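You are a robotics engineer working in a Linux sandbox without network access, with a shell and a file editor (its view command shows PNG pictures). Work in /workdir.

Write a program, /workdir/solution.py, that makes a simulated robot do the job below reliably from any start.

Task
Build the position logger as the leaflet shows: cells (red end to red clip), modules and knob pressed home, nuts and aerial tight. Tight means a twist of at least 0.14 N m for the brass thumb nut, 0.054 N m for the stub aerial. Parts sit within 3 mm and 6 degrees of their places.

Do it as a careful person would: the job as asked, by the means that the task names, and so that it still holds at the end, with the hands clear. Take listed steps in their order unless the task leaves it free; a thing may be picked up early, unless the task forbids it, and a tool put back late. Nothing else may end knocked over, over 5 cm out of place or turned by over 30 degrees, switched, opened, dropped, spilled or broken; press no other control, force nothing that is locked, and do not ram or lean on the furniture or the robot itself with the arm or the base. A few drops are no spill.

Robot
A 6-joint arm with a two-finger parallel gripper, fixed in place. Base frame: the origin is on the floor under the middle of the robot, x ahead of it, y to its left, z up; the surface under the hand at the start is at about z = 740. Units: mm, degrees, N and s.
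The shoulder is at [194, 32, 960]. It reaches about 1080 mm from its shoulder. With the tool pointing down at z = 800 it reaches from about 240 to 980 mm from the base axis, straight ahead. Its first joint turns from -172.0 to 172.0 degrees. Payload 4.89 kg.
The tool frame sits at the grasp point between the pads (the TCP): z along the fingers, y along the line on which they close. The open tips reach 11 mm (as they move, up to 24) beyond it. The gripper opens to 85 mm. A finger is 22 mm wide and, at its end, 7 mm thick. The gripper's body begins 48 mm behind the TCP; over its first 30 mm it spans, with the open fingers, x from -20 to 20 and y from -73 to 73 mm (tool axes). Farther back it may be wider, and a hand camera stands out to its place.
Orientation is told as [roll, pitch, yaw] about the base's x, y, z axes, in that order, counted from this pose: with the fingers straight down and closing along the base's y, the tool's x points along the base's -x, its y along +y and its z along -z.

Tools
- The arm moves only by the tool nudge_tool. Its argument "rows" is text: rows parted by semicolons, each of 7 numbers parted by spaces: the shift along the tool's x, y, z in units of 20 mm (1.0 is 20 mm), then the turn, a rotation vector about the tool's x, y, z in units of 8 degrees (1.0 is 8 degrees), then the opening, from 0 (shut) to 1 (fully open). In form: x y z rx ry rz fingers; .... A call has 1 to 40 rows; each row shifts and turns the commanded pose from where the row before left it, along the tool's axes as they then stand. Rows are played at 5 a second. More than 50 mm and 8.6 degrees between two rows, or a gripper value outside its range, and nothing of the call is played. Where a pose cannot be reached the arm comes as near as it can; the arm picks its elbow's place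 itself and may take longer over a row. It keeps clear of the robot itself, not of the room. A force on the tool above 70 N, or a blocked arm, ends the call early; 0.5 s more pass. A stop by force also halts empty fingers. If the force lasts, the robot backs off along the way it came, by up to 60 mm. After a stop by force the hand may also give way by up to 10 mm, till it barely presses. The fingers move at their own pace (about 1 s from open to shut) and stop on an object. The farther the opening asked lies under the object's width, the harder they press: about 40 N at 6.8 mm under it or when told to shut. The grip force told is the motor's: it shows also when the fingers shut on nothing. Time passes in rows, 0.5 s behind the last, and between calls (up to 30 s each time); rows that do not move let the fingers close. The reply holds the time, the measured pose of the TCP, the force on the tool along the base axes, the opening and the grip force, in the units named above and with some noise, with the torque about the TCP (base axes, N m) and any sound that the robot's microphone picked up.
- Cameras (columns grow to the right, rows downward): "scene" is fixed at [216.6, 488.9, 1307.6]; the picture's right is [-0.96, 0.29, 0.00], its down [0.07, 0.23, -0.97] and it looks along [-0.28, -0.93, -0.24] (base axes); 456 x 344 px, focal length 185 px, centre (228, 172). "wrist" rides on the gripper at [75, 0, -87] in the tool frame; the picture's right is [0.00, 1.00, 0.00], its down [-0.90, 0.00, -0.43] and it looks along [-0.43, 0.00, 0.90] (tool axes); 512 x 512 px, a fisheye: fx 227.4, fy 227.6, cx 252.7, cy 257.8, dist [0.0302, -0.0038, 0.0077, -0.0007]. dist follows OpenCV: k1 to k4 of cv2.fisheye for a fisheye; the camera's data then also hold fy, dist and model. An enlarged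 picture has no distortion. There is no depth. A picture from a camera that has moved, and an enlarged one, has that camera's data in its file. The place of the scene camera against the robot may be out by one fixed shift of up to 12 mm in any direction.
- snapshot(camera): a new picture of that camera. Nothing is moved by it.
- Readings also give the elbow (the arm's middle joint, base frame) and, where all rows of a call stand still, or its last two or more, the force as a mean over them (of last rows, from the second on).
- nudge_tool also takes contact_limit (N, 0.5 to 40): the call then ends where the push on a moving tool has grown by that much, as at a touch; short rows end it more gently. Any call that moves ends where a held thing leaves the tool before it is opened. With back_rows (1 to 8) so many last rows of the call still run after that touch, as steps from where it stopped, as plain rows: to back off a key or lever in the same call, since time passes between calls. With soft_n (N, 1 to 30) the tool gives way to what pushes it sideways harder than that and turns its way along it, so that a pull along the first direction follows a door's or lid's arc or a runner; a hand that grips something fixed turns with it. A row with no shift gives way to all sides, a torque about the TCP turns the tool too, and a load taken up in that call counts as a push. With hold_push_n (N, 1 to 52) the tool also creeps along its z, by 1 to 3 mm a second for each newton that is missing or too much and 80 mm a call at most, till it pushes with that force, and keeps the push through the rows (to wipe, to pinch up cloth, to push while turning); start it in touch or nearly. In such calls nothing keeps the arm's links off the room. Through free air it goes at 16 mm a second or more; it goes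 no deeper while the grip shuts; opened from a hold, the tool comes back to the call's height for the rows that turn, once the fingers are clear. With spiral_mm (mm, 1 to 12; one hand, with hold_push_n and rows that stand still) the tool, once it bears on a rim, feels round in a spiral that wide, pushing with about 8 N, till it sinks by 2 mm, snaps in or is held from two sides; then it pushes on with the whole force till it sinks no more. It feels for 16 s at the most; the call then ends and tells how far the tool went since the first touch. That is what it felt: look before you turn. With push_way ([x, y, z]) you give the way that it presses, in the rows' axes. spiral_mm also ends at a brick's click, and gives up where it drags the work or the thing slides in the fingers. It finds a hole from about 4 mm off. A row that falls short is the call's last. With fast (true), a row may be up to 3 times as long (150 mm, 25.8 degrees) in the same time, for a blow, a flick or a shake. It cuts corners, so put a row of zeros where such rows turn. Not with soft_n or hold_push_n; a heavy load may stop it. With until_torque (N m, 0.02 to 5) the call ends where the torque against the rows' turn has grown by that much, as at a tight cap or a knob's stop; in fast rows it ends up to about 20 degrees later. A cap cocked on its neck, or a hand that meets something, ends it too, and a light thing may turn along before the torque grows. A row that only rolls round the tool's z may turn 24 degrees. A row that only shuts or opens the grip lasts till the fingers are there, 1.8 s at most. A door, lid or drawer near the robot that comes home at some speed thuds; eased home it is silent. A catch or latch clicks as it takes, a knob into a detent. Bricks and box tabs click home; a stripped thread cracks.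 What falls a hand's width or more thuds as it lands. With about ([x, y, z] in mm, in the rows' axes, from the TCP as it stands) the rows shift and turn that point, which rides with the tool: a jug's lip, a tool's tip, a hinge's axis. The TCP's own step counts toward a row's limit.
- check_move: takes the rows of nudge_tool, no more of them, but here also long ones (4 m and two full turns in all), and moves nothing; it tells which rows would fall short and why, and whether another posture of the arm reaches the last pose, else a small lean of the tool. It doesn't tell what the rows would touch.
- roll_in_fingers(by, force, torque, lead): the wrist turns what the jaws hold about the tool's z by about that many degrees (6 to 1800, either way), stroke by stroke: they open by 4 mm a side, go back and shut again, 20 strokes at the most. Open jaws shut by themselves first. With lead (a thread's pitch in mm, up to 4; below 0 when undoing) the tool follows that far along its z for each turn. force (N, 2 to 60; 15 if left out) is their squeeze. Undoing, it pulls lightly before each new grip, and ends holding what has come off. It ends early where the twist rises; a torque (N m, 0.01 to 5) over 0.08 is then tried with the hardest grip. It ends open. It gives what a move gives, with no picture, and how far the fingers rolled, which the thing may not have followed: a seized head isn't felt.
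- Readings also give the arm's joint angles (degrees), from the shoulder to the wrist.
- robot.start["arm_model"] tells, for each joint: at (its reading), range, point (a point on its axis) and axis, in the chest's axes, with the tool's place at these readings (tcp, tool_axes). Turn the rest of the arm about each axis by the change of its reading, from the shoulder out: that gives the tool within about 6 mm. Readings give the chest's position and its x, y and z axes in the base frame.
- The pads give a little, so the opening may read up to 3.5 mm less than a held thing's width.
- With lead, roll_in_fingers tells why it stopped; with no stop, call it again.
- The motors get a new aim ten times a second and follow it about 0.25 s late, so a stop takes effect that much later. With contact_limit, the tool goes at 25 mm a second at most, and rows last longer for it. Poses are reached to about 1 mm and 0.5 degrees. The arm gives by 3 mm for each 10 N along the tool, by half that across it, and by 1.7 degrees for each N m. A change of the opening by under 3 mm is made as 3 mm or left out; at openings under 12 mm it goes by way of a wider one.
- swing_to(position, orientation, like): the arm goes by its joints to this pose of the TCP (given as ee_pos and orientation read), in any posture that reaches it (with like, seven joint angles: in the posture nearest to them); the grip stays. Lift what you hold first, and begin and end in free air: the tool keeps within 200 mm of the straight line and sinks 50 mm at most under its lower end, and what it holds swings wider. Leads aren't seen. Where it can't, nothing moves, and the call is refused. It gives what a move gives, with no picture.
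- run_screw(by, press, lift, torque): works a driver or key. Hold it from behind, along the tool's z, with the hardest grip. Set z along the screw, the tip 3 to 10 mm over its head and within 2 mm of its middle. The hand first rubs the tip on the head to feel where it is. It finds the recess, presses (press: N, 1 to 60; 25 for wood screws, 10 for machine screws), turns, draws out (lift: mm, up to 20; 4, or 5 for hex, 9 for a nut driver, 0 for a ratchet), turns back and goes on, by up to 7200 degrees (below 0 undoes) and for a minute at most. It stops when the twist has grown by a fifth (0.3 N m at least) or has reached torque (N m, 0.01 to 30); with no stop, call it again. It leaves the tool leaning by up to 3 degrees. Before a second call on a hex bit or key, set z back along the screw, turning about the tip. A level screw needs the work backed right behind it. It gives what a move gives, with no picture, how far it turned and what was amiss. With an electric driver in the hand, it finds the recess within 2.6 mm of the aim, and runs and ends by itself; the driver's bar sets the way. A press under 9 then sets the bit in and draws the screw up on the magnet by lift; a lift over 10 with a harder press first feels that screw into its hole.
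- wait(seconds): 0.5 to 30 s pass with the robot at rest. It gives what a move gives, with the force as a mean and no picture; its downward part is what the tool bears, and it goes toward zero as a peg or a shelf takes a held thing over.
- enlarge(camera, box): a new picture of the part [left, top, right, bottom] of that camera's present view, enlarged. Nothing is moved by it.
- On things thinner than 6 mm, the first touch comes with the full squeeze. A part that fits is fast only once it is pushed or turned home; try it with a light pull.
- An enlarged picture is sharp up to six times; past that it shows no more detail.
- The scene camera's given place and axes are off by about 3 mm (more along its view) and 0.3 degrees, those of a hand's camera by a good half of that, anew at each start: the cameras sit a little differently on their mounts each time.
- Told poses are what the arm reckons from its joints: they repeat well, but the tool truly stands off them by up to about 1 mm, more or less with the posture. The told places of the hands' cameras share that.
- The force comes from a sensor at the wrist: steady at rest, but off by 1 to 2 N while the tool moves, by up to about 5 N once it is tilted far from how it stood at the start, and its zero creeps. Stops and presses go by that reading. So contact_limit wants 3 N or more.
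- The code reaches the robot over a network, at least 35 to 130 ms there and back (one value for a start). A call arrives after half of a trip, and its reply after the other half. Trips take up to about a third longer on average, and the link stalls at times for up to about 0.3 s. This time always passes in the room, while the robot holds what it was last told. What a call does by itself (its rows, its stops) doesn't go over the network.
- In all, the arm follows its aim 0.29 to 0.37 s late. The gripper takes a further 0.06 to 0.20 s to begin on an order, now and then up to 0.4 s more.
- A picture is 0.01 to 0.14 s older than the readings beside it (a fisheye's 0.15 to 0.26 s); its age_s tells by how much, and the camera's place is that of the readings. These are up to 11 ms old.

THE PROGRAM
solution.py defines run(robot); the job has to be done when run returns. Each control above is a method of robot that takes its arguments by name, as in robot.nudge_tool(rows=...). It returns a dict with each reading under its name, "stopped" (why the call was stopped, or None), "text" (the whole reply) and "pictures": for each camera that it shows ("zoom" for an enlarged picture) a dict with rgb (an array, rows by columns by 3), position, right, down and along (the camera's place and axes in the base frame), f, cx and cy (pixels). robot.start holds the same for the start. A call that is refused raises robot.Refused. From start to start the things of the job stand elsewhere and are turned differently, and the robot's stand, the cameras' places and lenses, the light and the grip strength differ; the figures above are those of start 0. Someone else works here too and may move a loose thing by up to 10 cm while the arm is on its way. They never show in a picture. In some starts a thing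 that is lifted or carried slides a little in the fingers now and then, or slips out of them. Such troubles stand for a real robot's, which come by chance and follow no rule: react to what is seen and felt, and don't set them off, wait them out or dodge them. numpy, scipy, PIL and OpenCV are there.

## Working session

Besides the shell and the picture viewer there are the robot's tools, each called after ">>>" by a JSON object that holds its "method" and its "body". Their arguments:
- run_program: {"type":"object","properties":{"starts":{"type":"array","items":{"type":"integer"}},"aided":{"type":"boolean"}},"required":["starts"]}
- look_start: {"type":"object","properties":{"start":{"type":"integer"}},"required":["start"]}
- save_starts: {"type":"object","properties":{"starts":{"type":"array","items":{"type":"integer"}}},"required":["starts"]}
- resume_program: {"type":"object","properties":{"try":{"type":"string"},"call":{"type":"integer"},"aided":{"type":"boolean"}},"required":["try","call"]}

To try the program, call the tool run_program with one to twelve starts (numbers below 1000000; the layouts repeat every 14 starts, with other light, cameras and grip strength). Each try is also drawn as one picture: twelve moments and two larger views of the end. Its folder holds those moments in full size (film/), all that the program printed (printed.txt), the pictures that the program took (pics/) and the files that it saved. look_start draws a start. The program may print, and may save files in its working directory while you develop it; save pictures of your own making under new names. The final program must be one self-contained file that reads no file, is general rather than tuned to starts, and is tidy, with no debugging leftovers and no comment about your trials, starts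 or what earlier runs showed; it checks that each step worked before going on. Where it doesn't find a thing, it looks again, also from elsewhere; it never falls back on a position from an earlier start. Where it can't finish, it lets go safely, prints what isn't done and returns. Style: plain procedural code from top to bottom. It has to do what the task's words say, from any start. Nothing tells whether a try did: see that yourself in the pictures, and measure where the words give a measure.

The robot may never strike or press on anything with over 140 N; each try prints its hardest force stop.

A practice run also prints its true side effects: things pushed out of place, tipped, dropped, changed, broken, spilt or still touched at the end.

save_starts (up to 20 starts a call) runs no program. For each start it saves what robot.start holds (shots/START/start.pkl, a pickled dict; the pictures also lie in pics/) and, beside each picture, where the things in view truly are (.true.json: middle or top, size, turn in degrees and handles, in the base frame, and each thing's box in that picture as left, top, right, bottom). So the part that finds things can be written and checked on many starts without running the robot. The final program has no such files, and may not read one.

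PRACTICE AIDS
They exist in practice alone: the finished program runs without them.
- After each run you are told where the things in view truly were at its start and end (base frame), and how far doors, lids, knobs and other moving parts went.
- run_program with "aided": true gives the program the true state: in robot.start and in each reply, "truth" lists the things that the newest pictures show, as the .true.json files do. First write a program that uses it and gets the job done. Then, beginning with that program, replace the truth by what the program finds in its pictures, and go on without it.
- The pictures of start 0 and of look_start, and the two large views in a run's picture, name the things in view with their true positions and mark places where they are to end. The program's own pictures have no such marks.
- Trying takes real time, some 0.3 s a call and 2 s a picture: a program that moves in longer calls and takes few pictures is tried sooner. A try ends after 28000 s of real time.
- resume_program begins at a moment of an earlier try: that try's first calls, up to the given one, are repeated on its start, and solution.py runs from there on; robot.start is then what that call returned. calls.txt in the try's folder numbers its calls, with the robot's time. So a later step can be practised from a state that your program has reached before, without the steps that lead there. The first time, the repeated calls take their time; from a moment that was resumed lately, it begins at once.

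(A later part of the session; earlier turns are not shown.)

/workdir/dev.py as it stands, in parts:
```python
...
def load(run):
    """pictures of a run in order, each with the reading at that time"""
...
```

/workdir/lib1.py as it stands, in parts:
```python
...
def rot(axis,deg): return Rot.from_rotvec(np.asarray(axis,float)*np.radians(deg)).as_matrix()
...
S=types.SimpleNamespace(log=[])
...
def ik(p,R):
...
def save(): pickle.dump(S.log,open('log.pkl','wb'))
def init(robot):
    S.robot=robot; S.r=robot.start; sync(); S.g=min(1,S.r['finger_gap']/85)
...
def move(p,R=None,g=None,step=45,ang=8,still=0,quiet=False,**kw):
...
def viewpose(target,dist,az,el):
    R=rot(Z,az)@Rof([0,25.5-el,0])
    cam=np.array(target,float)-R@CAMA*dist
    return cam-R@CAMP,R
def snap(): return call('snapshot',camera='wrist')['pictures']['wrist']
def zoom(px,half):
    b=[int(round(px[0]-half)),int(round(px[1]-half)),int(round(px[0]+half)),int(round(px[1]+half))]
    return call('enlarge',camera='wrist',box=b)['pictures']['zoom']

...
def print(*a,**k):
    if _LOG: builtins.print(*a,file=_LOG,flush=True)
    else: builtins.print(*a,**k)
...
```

View /workdir/v/a.png

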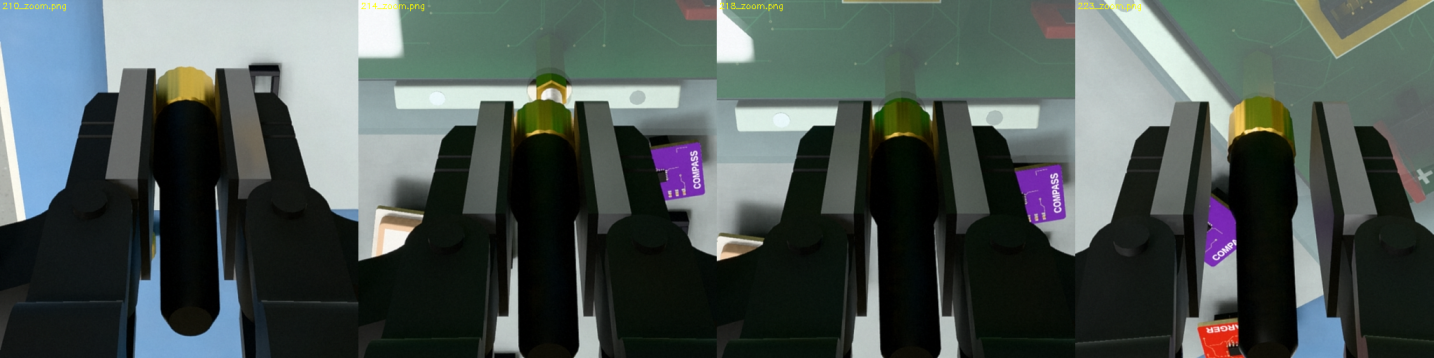

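```bash
cd /workdir; ls; cat lib1.py; cat dev.py; ls runs
```

```text
ba.py
ba2.py
ba3.py
dev.py
k.py
lib0.py
lib1.py
m.py
mont.py
pics
runs
shots
solution.py
start0
v
import numpy as np, cv2, pickle, json, time, types
from scipy.spatial.transform import Rotation as Rot
np.set_printoptions(precision=2,suppress=True,linewidth=200)
R0=np.diag([-1.,1,-1])
def Rof(o): return Rot.from_euler('xyz',o,degrees=True).as_matrix()@R0
def rot(axis,deg): return Rot.from_rotvec(np.asarray(axis,float)*np.radians(deg)).as_matrix()
X,Y,Z=np.eye(3)
S=types.SimpleNamespace(log=[])
BASE=np.array([60.,0,960])
def ik(p,R):
    z=R[:,2]; d=p-242*z-BASE; r=np.hypot(d[0],d[1])
    if r<150: return None
    q1=np.arctan2(d[1],d[0])-np.arcsin(134/r)
    n=np.array([-np.sin(q1),np.cos(q1),0]); e=np.array([np.cos(q1),np.sin(q1),0])
    q5=np.arccos(z@n); a=np.cross(n,z)/np.sin(q5); w=d+100*a
    u,v=w@e,w[2]; c=(u*u+v*v-425**2-392**2)/(2*425*392)
    if abs(c)>1: return None
    q3=np.arccos(c); q2=np.arctan2(u,v)-np.arctan2(392*np.sin(q3),425+392*c)
    q4=q2+q3-np.arctan2(a[2],-a@e)
    q6=np.arctan2(np.cross(a,R[:,0])@z,a@R[:,0])
    return np.degrees([q1,q2,q3,q4,q5,q6])
def fkR(q): return rot(Z,q[0])@rot(Y,q[1]+q[2]-q[3])@rot(-X,q[4])@rot(Y,q[5])@np.array([[-1.,0,0],[0,0,1],[0,1,0]])
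def call(name,**kw):
    r=getattr(S.robot,name)(**kw)
    S.log.append((name,kw,{k:(v if k!='pictures' else {a:{c:d for c,d in b.items() if c!='rgb'} for a,b in v.items()}) for k,v in r.items()}))
    if 'ee_pos' in r: S.r=r
    return r
def save(): pickle.dump(S.log,open('log.pkl','wb'))
def init(robot):
    S.robot=robot; S.r=robot.start; sync(); S.g=min(1,S.r['finger_gap']/85)
def sync(): S.p=np.array(S.r['ee_pos'],float); S.R=Rof(S.r['orientation'])
def txt(rows): return '; '.join(' '.join('%.5f'%v for v in r) for r in rows)
def show(tag=''):
    r=S.r; print(tag,'t',r['time'],'p',r['ee_pos'],r['orientation'],'F',r['ft_force'],'T',r['ft_torque'],'gap',r['finger_gap'],r['gripper_force'],(r['stopped'] or '')[:150],[l[:200] for l in r['text'].split('\n') if l[:30]!=(r['stopped'] or '')[:30] and not l.startswith(('time','mean force','joint','ee_pos','orient','ft_','finger_gap','gripper_f','joint','elbow','chest'))])
def move(p,R=None,g=None,step=45,ang=8,still=0,quiet=False,**kw):
    p=np.array(p,float); R=S.R if R is None else R; g=S.g if g is None else g
    qa,qb=ik(S.p,S.R),ik(p,R)
    assert qb is not None,'unreachable'
    n=max(1,int(np.ceil(np.linalg.norm(p-S.p)/step)))
    big=Rot.from_matrix(S.R.T@R).magnitude()>0.2 or abs(qa[5]-qb[5])>90
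    while True:
        if big: Rs=[fkR(qa+(qb-qa)*i/n) for i in range(n+1)]
        else: Rs=[S.R@Rot.from_rotvec(Rot.from_matrix(S.R.T@R).as_rotvec()*i/n).as_matrix() for i in range(n+1)]
        rv=[Rot.from_matrix(Rs[i].T@Rs[i+1]).as_rotvec(degrees=True) for i in range(n)]
        if max(np.linalg.norm(v) for v in rv)<=ang: break
        n+=1
    rows=[list(Rs[i].T@(p-S.p)/n/20)+list(rv[i]/8)+[g] for i in range(n)]+[[0]*6+[g]]*still
    for i in range(0,len(rows),40): call('nudge_tool',rows=txt(rows[i:i+40]),**kw)
    S.p,S.R,S.g=p,R,g
    if not quiet: show(str(p.round(1)))
    return S.r
def project(c,P):
    P=np.atleast_2d(P)-c['position']
    x,y,z=P@c['right'],P@c['down'],P@c['along']
    if 'dist' in c:
        r=np.hypot(x,y)+1e-9; th=np.arctan2(r,z); k=c['dist']
        td=th*(1+k[0]*th**2+k[1]*th**4+k[2]*th**6+k[3]*th**8)
        return np.stack([c['cx']+c['f']*td*x/r,c['cy']+c['fy']*td*y/r],1)
    return np.stack([c['cx']+c['f']*x/z,c['cy']+c['f']*y/z],1)
CAMP=np.array([75.,0,-87]); CAMA=np.array([-0.43,0,0.903])
def viewpose(target,dist,az,el):
    R=rot(Z,az)@Rof([0,25.5-el,0])
    cam=np.array(target,float)-R@CAMA*dist
    return cam-R@CAMP,R
def snap(): return call('snapshot',camera='wrist')['pictures']['wrist']
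def zoom(px,half):
    b=[int(round(px[0]-half)),int(round(px[1]-half)),int(round(px[0]+half)),int(round(px[1]+half))]
    return call('enlarge',camera='wrist',box=b)['pictures']['zoom']

def reach(gap): return 24.3-57.15+np.sqrt(57.15**2-(gap/2-4.9)**2)
def down(yaw): return Rof([0,0,yaw])
def grip(gap,n=1):
    S.g=gap/85; call('nudge_tool',rows=txt([[0]*6+[S.g]]*n)); show('grip')
def hand(half=45,at=(0,0,22)):
    P=np.array(S.r['ee_pos'])+Rof(S.r['orientation'])@at
    R=Rof(S.r['orientation'])
    c=dict(position=S.r['ee_pos']+R@CAMP,right=R[:,1],along=R@CAMA,down=R@[-.903,0,-.43],f=227.4,fy=227.6,cx=252.7,cy=257.8,dist=[0.0302,-0.0038,0.0077,-0.0007])
    return zoom(project(c,P)[0],half)
def push(n,rows=8,**kw):
    call('nudge_tool',rows=txt([[0]*6+[S.g]]*rows),hold_push_n=n,**kw); show('push'); 
def B(u,v,z): return np.array([499.4+v,-459.25-u,z])
def tr(name): print([(t['centre'],t['yaw'],t['tilt']) for t in S.r.get('truth',[]) if name in t['name']])
def fine(p,R=None,g=None,tol=0.35,**kw):
    p=np.array(p,float); R=S.R if R is None else R
    move(p,R,g,still=1,quiet=True,**kw)
    for i in range(3):
        e=p-S.r['ee_pos']
        if np.linalg.norm(e)<tol: break
        move(S.p+e*(1 if np.linalg.norm(e)>1.5 else 0.8),still=1,quiet=True)
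    S.p=p if i==0 else np.array(S.r['ee_pos']); show('fine%d %s'%(i,p.round(1)))
def unload():
    call('nudge_tool',rows=txt([[0]*6+[S.g]]*8),hold_push_n=1); show('unload'); S.p=np.array(S.r['ee_pos'])
def rel(d,**kw): return move(S.p+np.array(d,float),**kw)
def touch(depth,limit=4,step=2):
    R=S.R; move(S.p+S.R[:,2]*depth,step=step,contact_limit=limit); S.p=np.array(S.r['ee_pos'])

import builtins
_LOG=open('out.txt','w') if __name__!='lib1' else None
def print(*a,**k):
    if _LOG: builtins.print(*a,file=_LOG,flush=True)
    else: builtins.print(*a,**k)
def look(P,az,el,d=170,half=43):
    p,R=viewpose(P,d,az,el); move(p,R,still=2,quiet=True); return zoom([252.7,257.8],half)
def tr(name): print([(t['centre'],t['yaw'],t['tilt']) for t in S.r.get('truth',[]) if name in t['name']])
def roll(**kw):
    call('roll_in_fingers',**kw); show('roll'); sync(); S.g=S.r['finger_gap']/85
def spin(deg,per=24,**kw):
    n=int(np.ceil(abs(deg)/per))
    call('nudge_tool',rows=txt([[0,0,0,0,0,deg/n/8,S.g]]*n+[[0]*6+[S.g]]*kw.pop('still',0)),**kw); S.R=S.R@rot(Z,deg); show('spin %d q6 %.0f'%(deg,S.r['joint angles'][6]))
def q6(): return S.r['joint angles'][6]
import pickle,glob,json,cv2,numpy as np,os,re
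def load(run):
    """pictures of a run in order, each with the reading at that time"""
    d=glob.glob(f'/workdir/runs/{run:03d}_*')[0] if isinstance(run,int) else run
    log=pickle.load(open(d+'/log.pkl','rb'))
    files=[f for f in sorted(glob.glob(d+'/pics/*.png'),key=lambda f:int(os.path.basename(f).split('_')[0])) if not os.path.basename(f).startswith('000_')]
    out=[];last=None
    for e in log:
        name,kw,r=e[:3]
        if 'ee_pos' in r: last=r
        for k,c in r.get('pictures',{}).items():
            c=dict(c);c['reading']=last;c['kind']=k;c['kw']=kw;c['tag']=e[3] if len(e)>3 else None;out.append(c)
    files=files[len(files)-len(out):]
    for c,f in zip(out,files):
        c['file']=f;c['rgb']=cv2.imread(f)[:,:,::-1].copy()
    return out,log
002_start1
003_start1
004_start1
005_start1
006_start1
007_start1
008_start0
009_start0
010_start0
```

```bash
cd /workdir; cat solution.py | tail -60; cat mont.py; ls shots/0 shots/0/pics; cat shots/0/pics/*wrist*.true.json | head -50
```

```text
    R=Rof(S.r['orientation'])
    c=dict(position=S.r['ee_pos']+R@CAMP,right=R[:,1],along=R@CAMA,down=R@[-.903,0,-.43],f=227.4,fy=227.6,cx=252.7,cy=257.8,dist=[0.0302,-0.0038,0.0077,-0.0007])
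    return zoom(project(c,P)[0],half)
def push(n,rows=8,**kw):
    call('nudge_tool',rows=txt([[0]*6+[S.g]]*rows),hold_push_n=n,**kw); show('push'); 
def B(u,v,z): return np.array([499.4+v,-459.25-u,z])
def tr(name): print([(t['centre'],t['yaw'],t['tilt']) for t in S.r.get('truth',[]) if name in t['name']])
def fine(p,R=None,g=None,tol=0.35,**kw):
    p=np.array(p,float); R=S.R if R is None else R
    move(p,R,g,still=1,quiet=True,**kw)
    for i in range(3):
        e=p-S.r['ee_pos']
        if np.linalg.norm(e)<tol: break
        move(S.p+e*(1 if np.linalg.norm(e)>1.5 else 0.8),still=1,quiet=True)
    S.p=p if i==0 else np.array(S.r['ee_pos']); show('fine%d %s'%(i,p.round(1)))
def unload():
    call('nudge_tool',rows=txt([[0]*6+[S.g]]*8),hold_push_n=1); show('unload'); S.p=np.array(S.r['ee_pos'])
def rel(d,**kw): return move(S.p+np.array(d,float),**kw)
def touch(depth,limit=4,step=2):
    R=S.R; move(S.p+S.R[:,2]*depth,step=step,contact_limit=limit); S.p=np.array(S.r['ee_pos'])

import builtins
_LOG=open('out.txt','w') if __name__!='lib1' else None
def print(*a,**k):
    if _LOG: builtins.print(*a,file=_LOG,flush=True)
    else: builtins.print(*a,**k)
def look(P,az,el,d=170,half=43):
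    p,R=viewpose(P,d,az,el); move(p,R,still=2,quiet=True); return zoom([252.7,257.8],half)
def tr(name): print([(t['centre'],t['yaw'],t['tilt']) for t in S.r.get('truth',[]) if name in t['name']])
def roll(**kw):
    call('roll_in_fingers',**kw); show('roll'); sync(); S.g=S.r['finger_gap']/85
def spin(deg,per=24,**kw):
    n=int(np.ceil(abs(deg)/per))
    call('nudge_tool',rows=txt([[0,0,0,0,0,deg/n/8,S.g]]*n+[[0]*6+[S.g]]*kw.pop('still',0)),**kw); S.R=S.R@rot(Z,deg); show('spin %d q6 %.0f'%(deg,S.r['joint angles'][6]))
def q6(): return S.r['joint angles'][6]
def B(u,v,z): return np.array([550+v,-510-u,z])
def run(robot):
    S.robot=robot; call('wait',seconds=0.5); sync(); S.g=0
    tot=165-q6(); spin(tot); tr('nut')
    for k in range(4):
        grip(28); spin(-165-q6()); rel([0,0,-0.7],quiet=True); grip(0); spin(330,until_torque=0.1); tr('nut'); tot+=330
    grip(28); spin(-165-q6()); grip(0)
    for k in range(22):
        spin(15)
        if q6()>160: break
    tr('nut')
    grip(28); spin(-165-q6()); grip(0)
    for k in range(14):
        spin(15)
    tr('nut')
    grip(28); rel([0,0,60])
    move([377,-690,880],down(-90),g=28/85)
    move([377,-690,755+reach(13)],step=15,still=1)
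    grip(0); move([377,-690,880],step=15); hand(60,(0,0,5))
    p=B(92,2,789+reach(13))
    move(p+[0,0,45],quiet=True); move(p+[0,0,18],still=2); hand(60,(0,0,15)); tr('aerial')
    touch(20); tr('aerial'); push(8,4,spiral_mm=3); tr('aerial'); unload(); hand(60,(0,0,15))
    roll(by=1800,lead=0.7,torque=0.075); tr('aerial')
    roll(by=1800,lead=0.7,torque=0.075); tr('aerial'); hand(60,(0,0,15))
    save()
import sys,cv2,numpy as np
def mont(files,out,cols=2,scale=1.0,rot=False):
    ims=[cv2.imread(f) if isinstance(f,str) else f for f in files]
    h=max(i.shape[0] for i in ims);w=max(i.shape[1] for i in ims)
    o=[]
    for f,i in zip(files,ims):
        if rot: i=i[::-1,::-1]
        c=np.zeros((h,w,3),np.uint8);c[:i.shape[0],:i.shape[1]]=i
        if isinstance(f,str): cv2.putText(c,f.split('/')[-1],(3,12),0,0.4,(0,255,255),1)
        o.append(c)
    while len(o)%cols:o.append(np.zeros((h,w,3),np.uint8))
    M=np.vstack([np.hstack(o[k:k+cols]) for k in range(0,len(o),cols)])
    if scale!=1: M=cv2.resize(M,None,fx=scale,fy=scale,interpolation=cv2.INTER_CUBIC if scale>1 else cv2.INTER_AREA)
    cv2.imwrite(out,M)
if __name__=='__main__':
    mont(sys.argv[4:],sys.argv[1],int(sys.argv[2]),abs(float(sys.argv[3])),float(sys.argv[3])<0)
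shots/0:
pics
start.pkl

shots/0/pics:
000_scene.json
000_scene.png
000_scene.true.json
000_wrist.json
000_wrist.png
000_wrist.true.json
{"time_s": 0.0, "things": [{"name": "white pillar", "centre": [459.0, -579.0, 762.0], "size": [10.0, 10.0, 24.0], "yaw": 53.0, "tilt": 0, "foot_top_z": [750.0, 774.0], "box": [217, 280, 226, 292]}, {"name": "white pillar", "centre": [406.0, -520.0, 762.0], "size": [10.0, 10.0, 24.0], "yaw": 140.0, "tilt": 0, "foot_top_z": [750.0, 774.0], "box": [253, 253, 259, 265]}, {"name": "white pillar", "centre": [347.0, -558.0, 762.0], "size": [10.0, 10.0, 24.0], "yaw": -159.0, "tilt": 0, "foot_top_z": [750.0, 774.0], "box": [226, 218, 234, 229]}, {"name": "white pillar", "centre": [469.0, -718.0, 762.0], "size": [10.0, 10.0, 24.0], "yaw": -96.0, "tilt": 0, "foot_top_z": [750.0, 774.0], "box": [143, 283, 154, 295]}, {"name": "clear cover", "centre": [495.0, -295.0, 774.0], "size": [210.0, 140.0, 25.0], "yaw": 0.0, "tilt": 0, "foot_top_z": [762.0, 787.0], "box": [327, 249, 412, 342]}, {"name": "yellow lithium cell", "centre": [434.0, -440.0, 759.0], "size": [65.0, 18.0, 18.0], "yaw": -90.0, "tilt": 5, "foot_top_z": [749.0, 769.0], "box": [284, 267, 323, 279]}, {"name": "yellow lithium cell", "centre": [366.0, -371.0, 759.0], "size": [65.0, 18.0, 18.0], "yaw": -95.0, "tilt": 0, "foot_top_z": [750.0, 768.0], "box": [327, 228, 366, 244]}, {"name": "controller module", "centre": [423.0, -850.0, 748.0], "size": [47.0, 22.0, 15.0], "yaw": 93.0, "tilt": 0, "foot_top_z": [740.0, 755.0], "box": [80, 258, 100, 270]}, {"name": "compass module", "centre": [590.0, -646.0, 757.0], "size": [20.0, 22.0, 13.0], "yaw": 101.0, "tilt": 0, "foot_top_z": [750.0, 763.0], "box": [188, 333, 200, 343]}, {"name": "radio module", "centre": [552.0, -815.0, 757.0], "size": [26.0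, 22.0, 15.0], "yaw": 127.0, "tilt": 0, "foot_top_z": [750.0, 765.0], "box": [112, 313, 125, 325]}, {"name": "charger module", "centre": [636.0, -669.0, 757.0], "size": [22.0, 24.0, 15.0], "yaw": -116.0, "tilt": 0, "foot_top_z": [750.0, 765.0], "box": [181, 346, 194, 358]}, {"name": "screen module", "centre": [499.0, -764.0, 757.0], "size": [35.0, 33.0, 14.0], "yaw": -149.0, "tilt": 0, "foot_top_z": [750.0, 764.0], "box": [121, 291, 143, 311]}, {"name": "encoder module", "centre": [504.0, -842.0, 749.0], "size": [24.0, 26.0, 39.0], "yaw": 17.0, "tilt": 109, "foot_top_z": [731.0, 767.0], "box": [96, 287, 111, 303]}, {"name": "brass thumb nut", "centre": [351.0, -458.0, 757.0], "size": [19.0, 19.0, 14.0], "yaw": 123.0, "tilt": 0, "foot_top_z": [750.0, 764.0], "box": [289, 219, 303, 233]}, {"name": "brass thumb nut", "centre": [395.0, -485.0, 757.0], "size": [19.0, 19.0, 14.0], "yaw": -178.0, "tilt": 0, "foot_top_z": [750.0, 764.0], "box": [271, 245, 284, 259]}, {"name": "brass thumb nut", "centre": [397.0, -575.0, 757.0], "size": [19.0, 19.0, 14.0], "yaw": -50.0, "tilt": 0, "foot_top_z": [750.0, 764.0], "box": [214, 247, 228, 259]}]}
```

View /workdir/start0/pics/000_wrist.png

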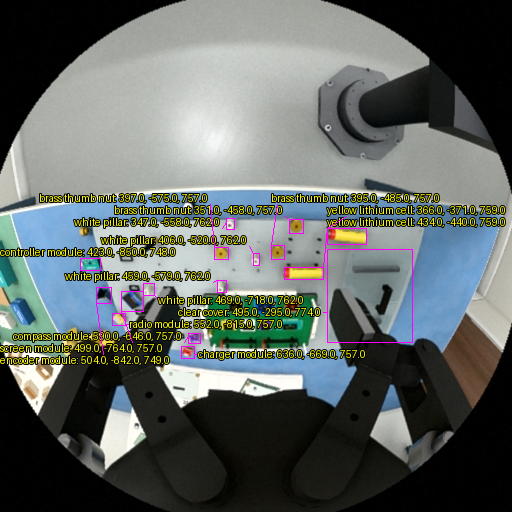

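```bash
cd /workdir; python3 - <<'E'
import json,glob,pickle
for s in range(14):
    st=pickle.load(open(f'shots/{s}/start.pkl','rb'))
    T={}
    for f in glob.glob(f'shots/{s}/pics/*.true.json'):
        for t in json.load(open(f))['things']: T[(t['name'],tuple(t['centre']))]=t
    print('==',s,st['ee_pos'],st['orientation'])
    print('; '.join('%s %d,%d,%d y%d t%d'%(t['name'].replace(' module','').split()[-1][:7],*t['centre'],t['yaw'],t['tilt']) for t in T.values() if t['tilt']>3 or 'cover' in t['name'] or 'aerial' in t['name'] or 'knob' in t['name']))
E
ls v | head -80; ls runs/010_start0
```

```text
== 0 [321.8, -523.0, 1002.6] [0.0, 0.0, 0.1]
cover 495,-295,774 y0 t0; cell 434,-440,759 y-90 t5; encoder 504,-842,749 y17 t109
== 1 [583.6, -65.9, 1009.6] [-0.1, 0.0, 0.0]
pillar 279,-507,745 y-88 t90; cover 445,-245,774 y0 t0; cell 384,-390,759 y-90 t5; cell 300,-359,759 y86 t11; receive 603,-598,753 y-64 t51; encoder 545,-774,754 y-107 t131; nut 266,-539,747 y-45 t180; nut 276,-298,750 y-89 t90; nut 332,-456,757 y-79 t5
== 2 [414.4, -342.1, 1020.2] [0.0, 0.0, 0.0]
cover 445,-195,774 y0 t0; cell 384,-340,759 y-90 t5; cell 338,-340,759 y90 t5; control 609,-672,747 y-116 t51; charger 606,-601,749 y-9 t71; screen 600,-728,747 y36 t37; encoder 501,-625,759 y-70 t109; nut 275,-282,750 y-87 t90; nut 277,-432,750 y-89 t90
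== 3 [316.1, -491.9, 1063.7] [0.0, 0.0, 0.1]
cover 495,-95,774 y0 t0; cell 434,-240,759 y-90 t5; cell 388,-240,759 y90 t5; charger 316,-425,747 y-1 t174; screen 655,-582,747 y86 t37; encoder 463,-646,749 y-20 t109; nut 325,-213,750 y93 t90
== 4 [320.0, -550.4, 1005.1] [0.1, 0.1, 0.0]
pillar 328,-503,745 y-93 t90; cover 495,-245,774 y0 t0; cell 434,-390,759 y-90 t5; cell 388,-390,759 y90 t5; encoder 562,-709,759 y49 t109
== 5 [174.5, -460.8, 1085.7] [-0.2, -0.3, -0.1]
cover 595,-145,774 y0 t0; cell 534,-290,759 y-90 t5; cell 447,-255,759 y6 t11; control 700,-684,747 y151 t51; charger 756,-478,749 y-160 t71; screen 589,-682,753 y-124 t58; encoder 610,-598,759 y45 t109; nut 433,-624,750 y-88 t90; knob 515,-564,758 y-87 t0; aerial 477,-540,779 y-90 t0
== 6 [325.9, -355.5, 1005.4] [0.0, -0.2, -0.1]
cover 495,-195,774 y0 t0; cell 434,-340,759 y-90 t5; cell 353,-254,759 y-114 t11; encoder 483,-742,756 y-44 t45; nut 331,-338,750 y100 t90
== 7 [-30.0, -559.4, 1055.7] [0.0, 0.0, 0.0]
cover 495,-295,774 y0 t0; cell 434,-440,759 y-90 t5; cell 388,-440,759 y90 t5; encoder 444,-843,749 y-99 t109; knob 347,-749,758 y156 t0; aerial 377,-690,779 y-90 t0
== 8 [526.4, -270.5, 1081.7] [0.0, 0.0, 0.0]
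cover 495,-195,774 y0 t0; cell 434,-340,759 y-90 t5; cell 330,-367,756 y-166 t161; encoder 588,-694,759 y-26 t109; nut 333,-257,750 y-101 t90
== 9 [451.0, -96.1, 1006.9] [0.0, -0.1, 0.0]
cover 595,-195,774 y0 t0; cell 534,-340,759 y-90 t5; cell 450,-316,759 y55 t11; encoder 525,-666,759 y93 t109; nut 430,-457,749 y112 t53
== 10 [505.6, -87.4, 1035.5] [0.0, 0.0, 0.0]
pillar 428,-497,745 y93 t90; cover 595,-195,774 y0 t0; cell 534,-340,759 y-90 t5; cell 454,-318,759 y-75 t11; encoder 648,-653,761 y135 t99; nut 436,-386,749 y60 t53
== 11 [613.0, -170.4, 1056.1] [0.0, 0.0, 0.1]
cover 495,-295,774 y0 t0; cell 434,-440,759 y-90 t5; cell 388,-440,759 y90 t5; encoder 634,-807,759 y107 t109; nut 335,-568,749 y76 t53
== 12 [349.3, 402.6, 1001.9] [0.0, 0.0, 0.1]
pillar 99,643,745 y-45 t90; cover 134,849,774 y45 t0; cell 194,703,759 y-45 t5; cell 161,670,759 y135 t5; control 481,435,752 y-20 t29; encoder 423,470,759 y-99 t109; nut 129,629,749 y-133 t53
== 13 [310.1, -448.8, 1027.5] [0.0, -0.1, 0.1]
cover 495,-145,774 y0 t0; cell 388,-290,759 y90 t5; radio 503,-679,750 y64 t61; encoder 426,-659,759 y121 t109
a.png
all_scene.png
all_wrist.png
b.png
board_ortho.png
c.png
cams5.pkl
calls.txt
film
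film.png
log.pkl
out.txt
pics
printed.txt
solution.py
```

View /workdir/v/all_wrist.png

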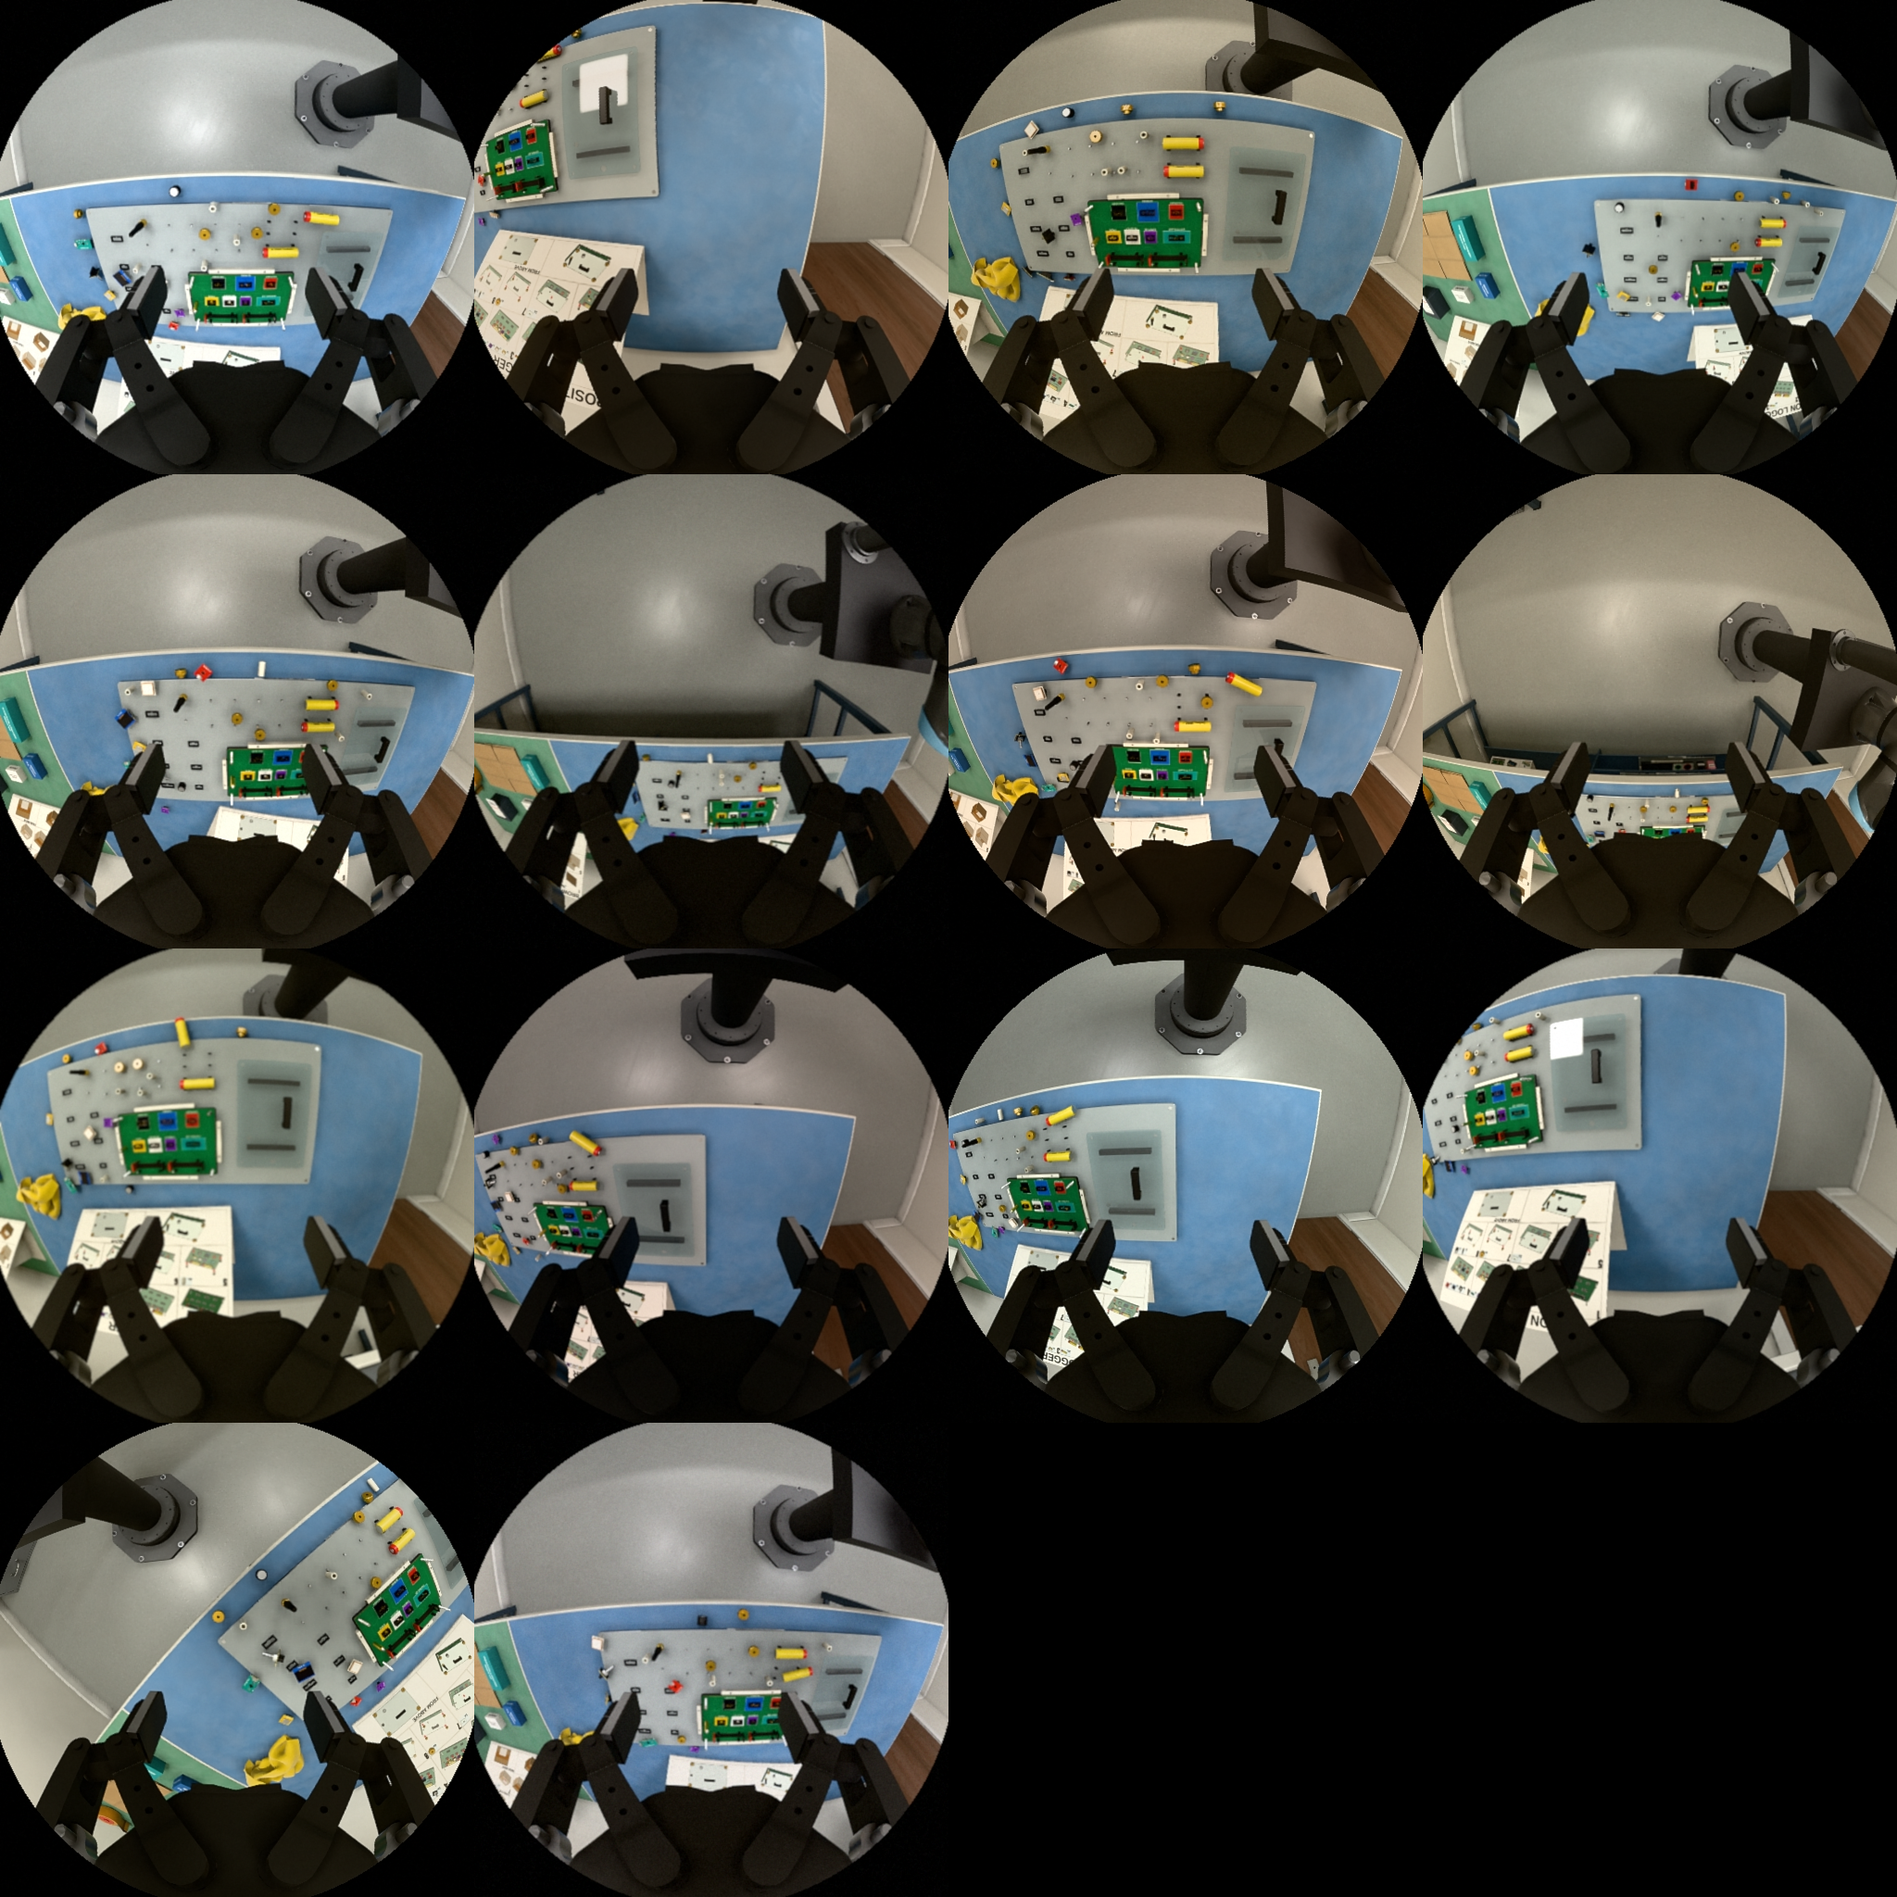

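View /workdir/runs/010_start0/film.png

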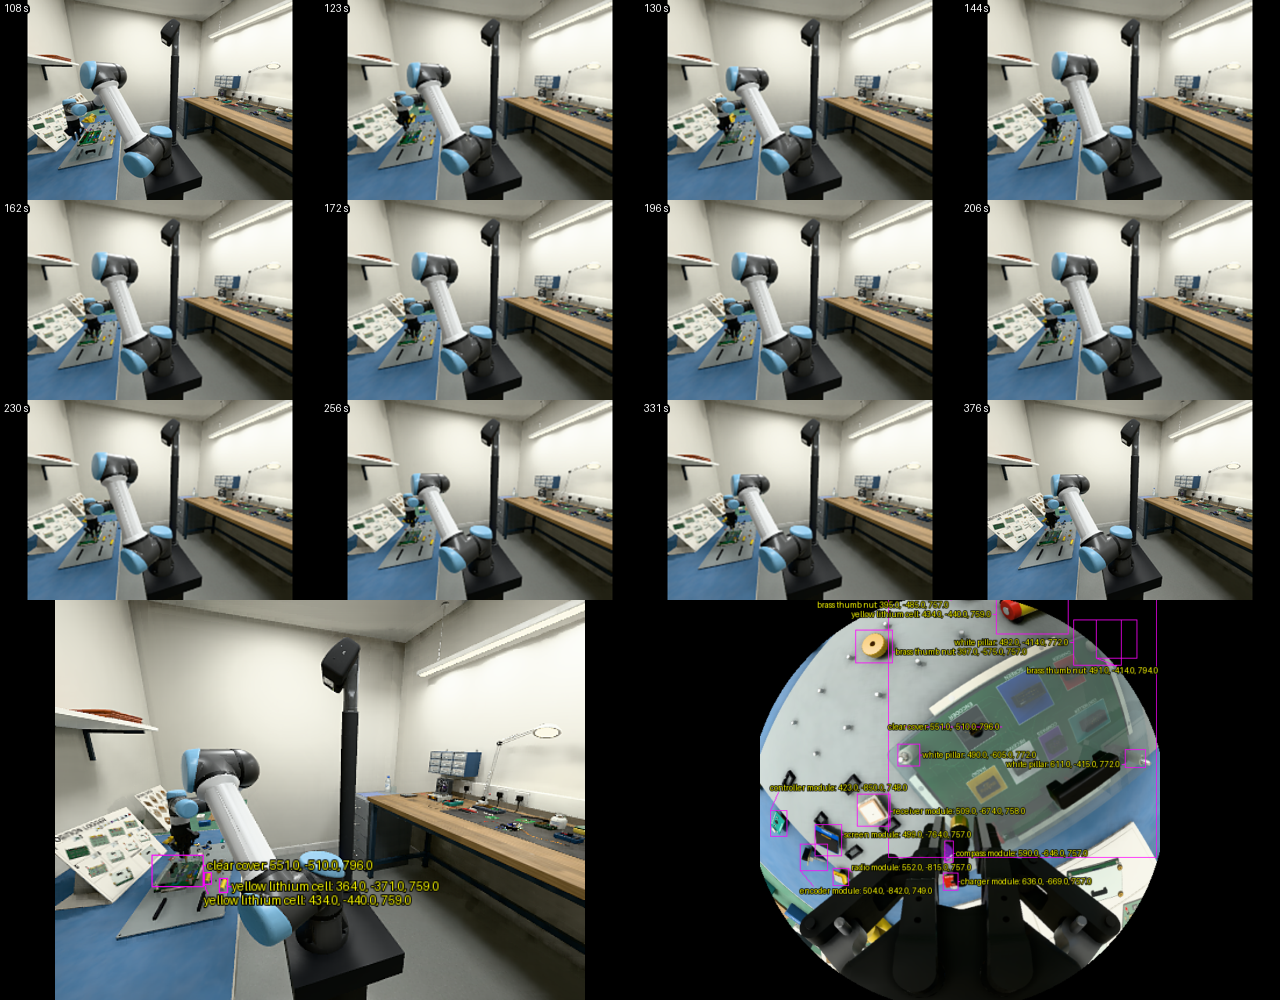

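```bash
cd /workdir; cat > exp_data.py <<'E'

LIM=np.array([[-165,165],[-90,108],[12,160],[-60,268],[15,165],[-168,168]])
def ok(p,R):
    q=ik(p,R)
    return q is not None and (q>LIM[:,0]).all() and (q<LIM[:,1]).all()
def tag(t): S.log[-1]=S.log[-1]+(t,)
def view(P,d,az,el,half,up=0,t=None):
    rad=np.degrees(np.arctan2(P[1],P[0]-60))
    best=None
    for de in range(0,50,5):
        for da in (0,15,30,45,60,75,90):
            a=az+np.clip((rad-az+180)%360-180,-da,da)
            dd=d
            while True:
                p,R=viewpose(P,dd,a,el+de)
                if (p+R[:,2]*12)[2]>832: break
                dd+=10
            if ok(p,R) and (best is None or de+da*0.4<best[0]): best=(de+da*0.4,p,R)
    if best is None: print('no view',P); return
    move(best[1],best[2],still=3,quiet=True)
    zoom([252.7,257.8-up],half); tag(t)
def run(robot):
    t0=time.time()
    init(robot); S.g=1
    lay={(322,-523):(495,-295,0),(584,-66):(445,-245,0),(414,-342):(445,-195,0),(316,-492):(495,-95,0),(320,-550):(495,-245,0),(174,-461):(595,-145,0),(326,-356):(495,-195,0),(-30,-559):(495,-295,0),(526,-270):(495,-195,0),(451,-96):(595,-195,0),(506,-87):(595,-195,0),(613,-170):(495,-295,0),(349,403):(134,849,45),(310,-449):(495,-145,0)}
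    k=min(lay,key=lambda k:np.hypot(*(S.p[:2]-k))); cx,cy,yw=lay[k]
    Rb=rot(Z,yw-90); c=np.array([cx,cy,0])+rot(Z,yw)@[55,-215,0]
    W=lambda u,v,z: c+Rb@[u,v,z]
    print('board',c,yw,time.strftime('%X'))
    view(W(0,-40,750),380,yw,15,200,0,('top',)); snap(); tag(('fish',))
    for az,el in ((0,0),(-80,25),(80,25),(0,35),(150,10)):
        view(W(0,-15,760),270,yw+az,el,105,10,('board',))
    things={}
    for i,v in enumerate((-200,-65,70)):
        for u in (-220,-80,60,200,340)[::1 if i%2==0 else -1]:
            view(W(u,v,750),290,yw,12,100,25,('survey',))
            for t in S.log[-1][2].get('truth',[]):
                if not any(o['name']==t['name'] and np.linalg.norm(np.subtract(o['centre'],t['centre']))<8 for o in things.values()): things[len(things)]=t
    left=[t for t in things.values()]
    print(left)
    while left:
        t=min(left,key=lambda t:np.linalg.norm(S.p[:2]-t['centre'][:2])); left.remove(t)
        P=np.array(t['centre'],float)
        if max(t['size'])>70 and 'cover' not in t['name']: continue
        rad=np.degrees(np.arctan2(P[1],P[0]-60))
        half=130 if 'cover' in t['name'] else 52 if 'cell' in t['name'] or 'aerial' in t['name'] else 43
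        vs=[(-45,35),(0,5),(45,35)]
        if (len(left)%2): vs=vs[::-1]
        for az,el in vs: view(P,260 if half>100 else 210,rad+az,el,half,0,('part',t))
    print('done',S.r['time'],time.strftime('%X'))
    save()
E
cat lib1.py exp_data.py > solution.py
```

```text
(no output)
```

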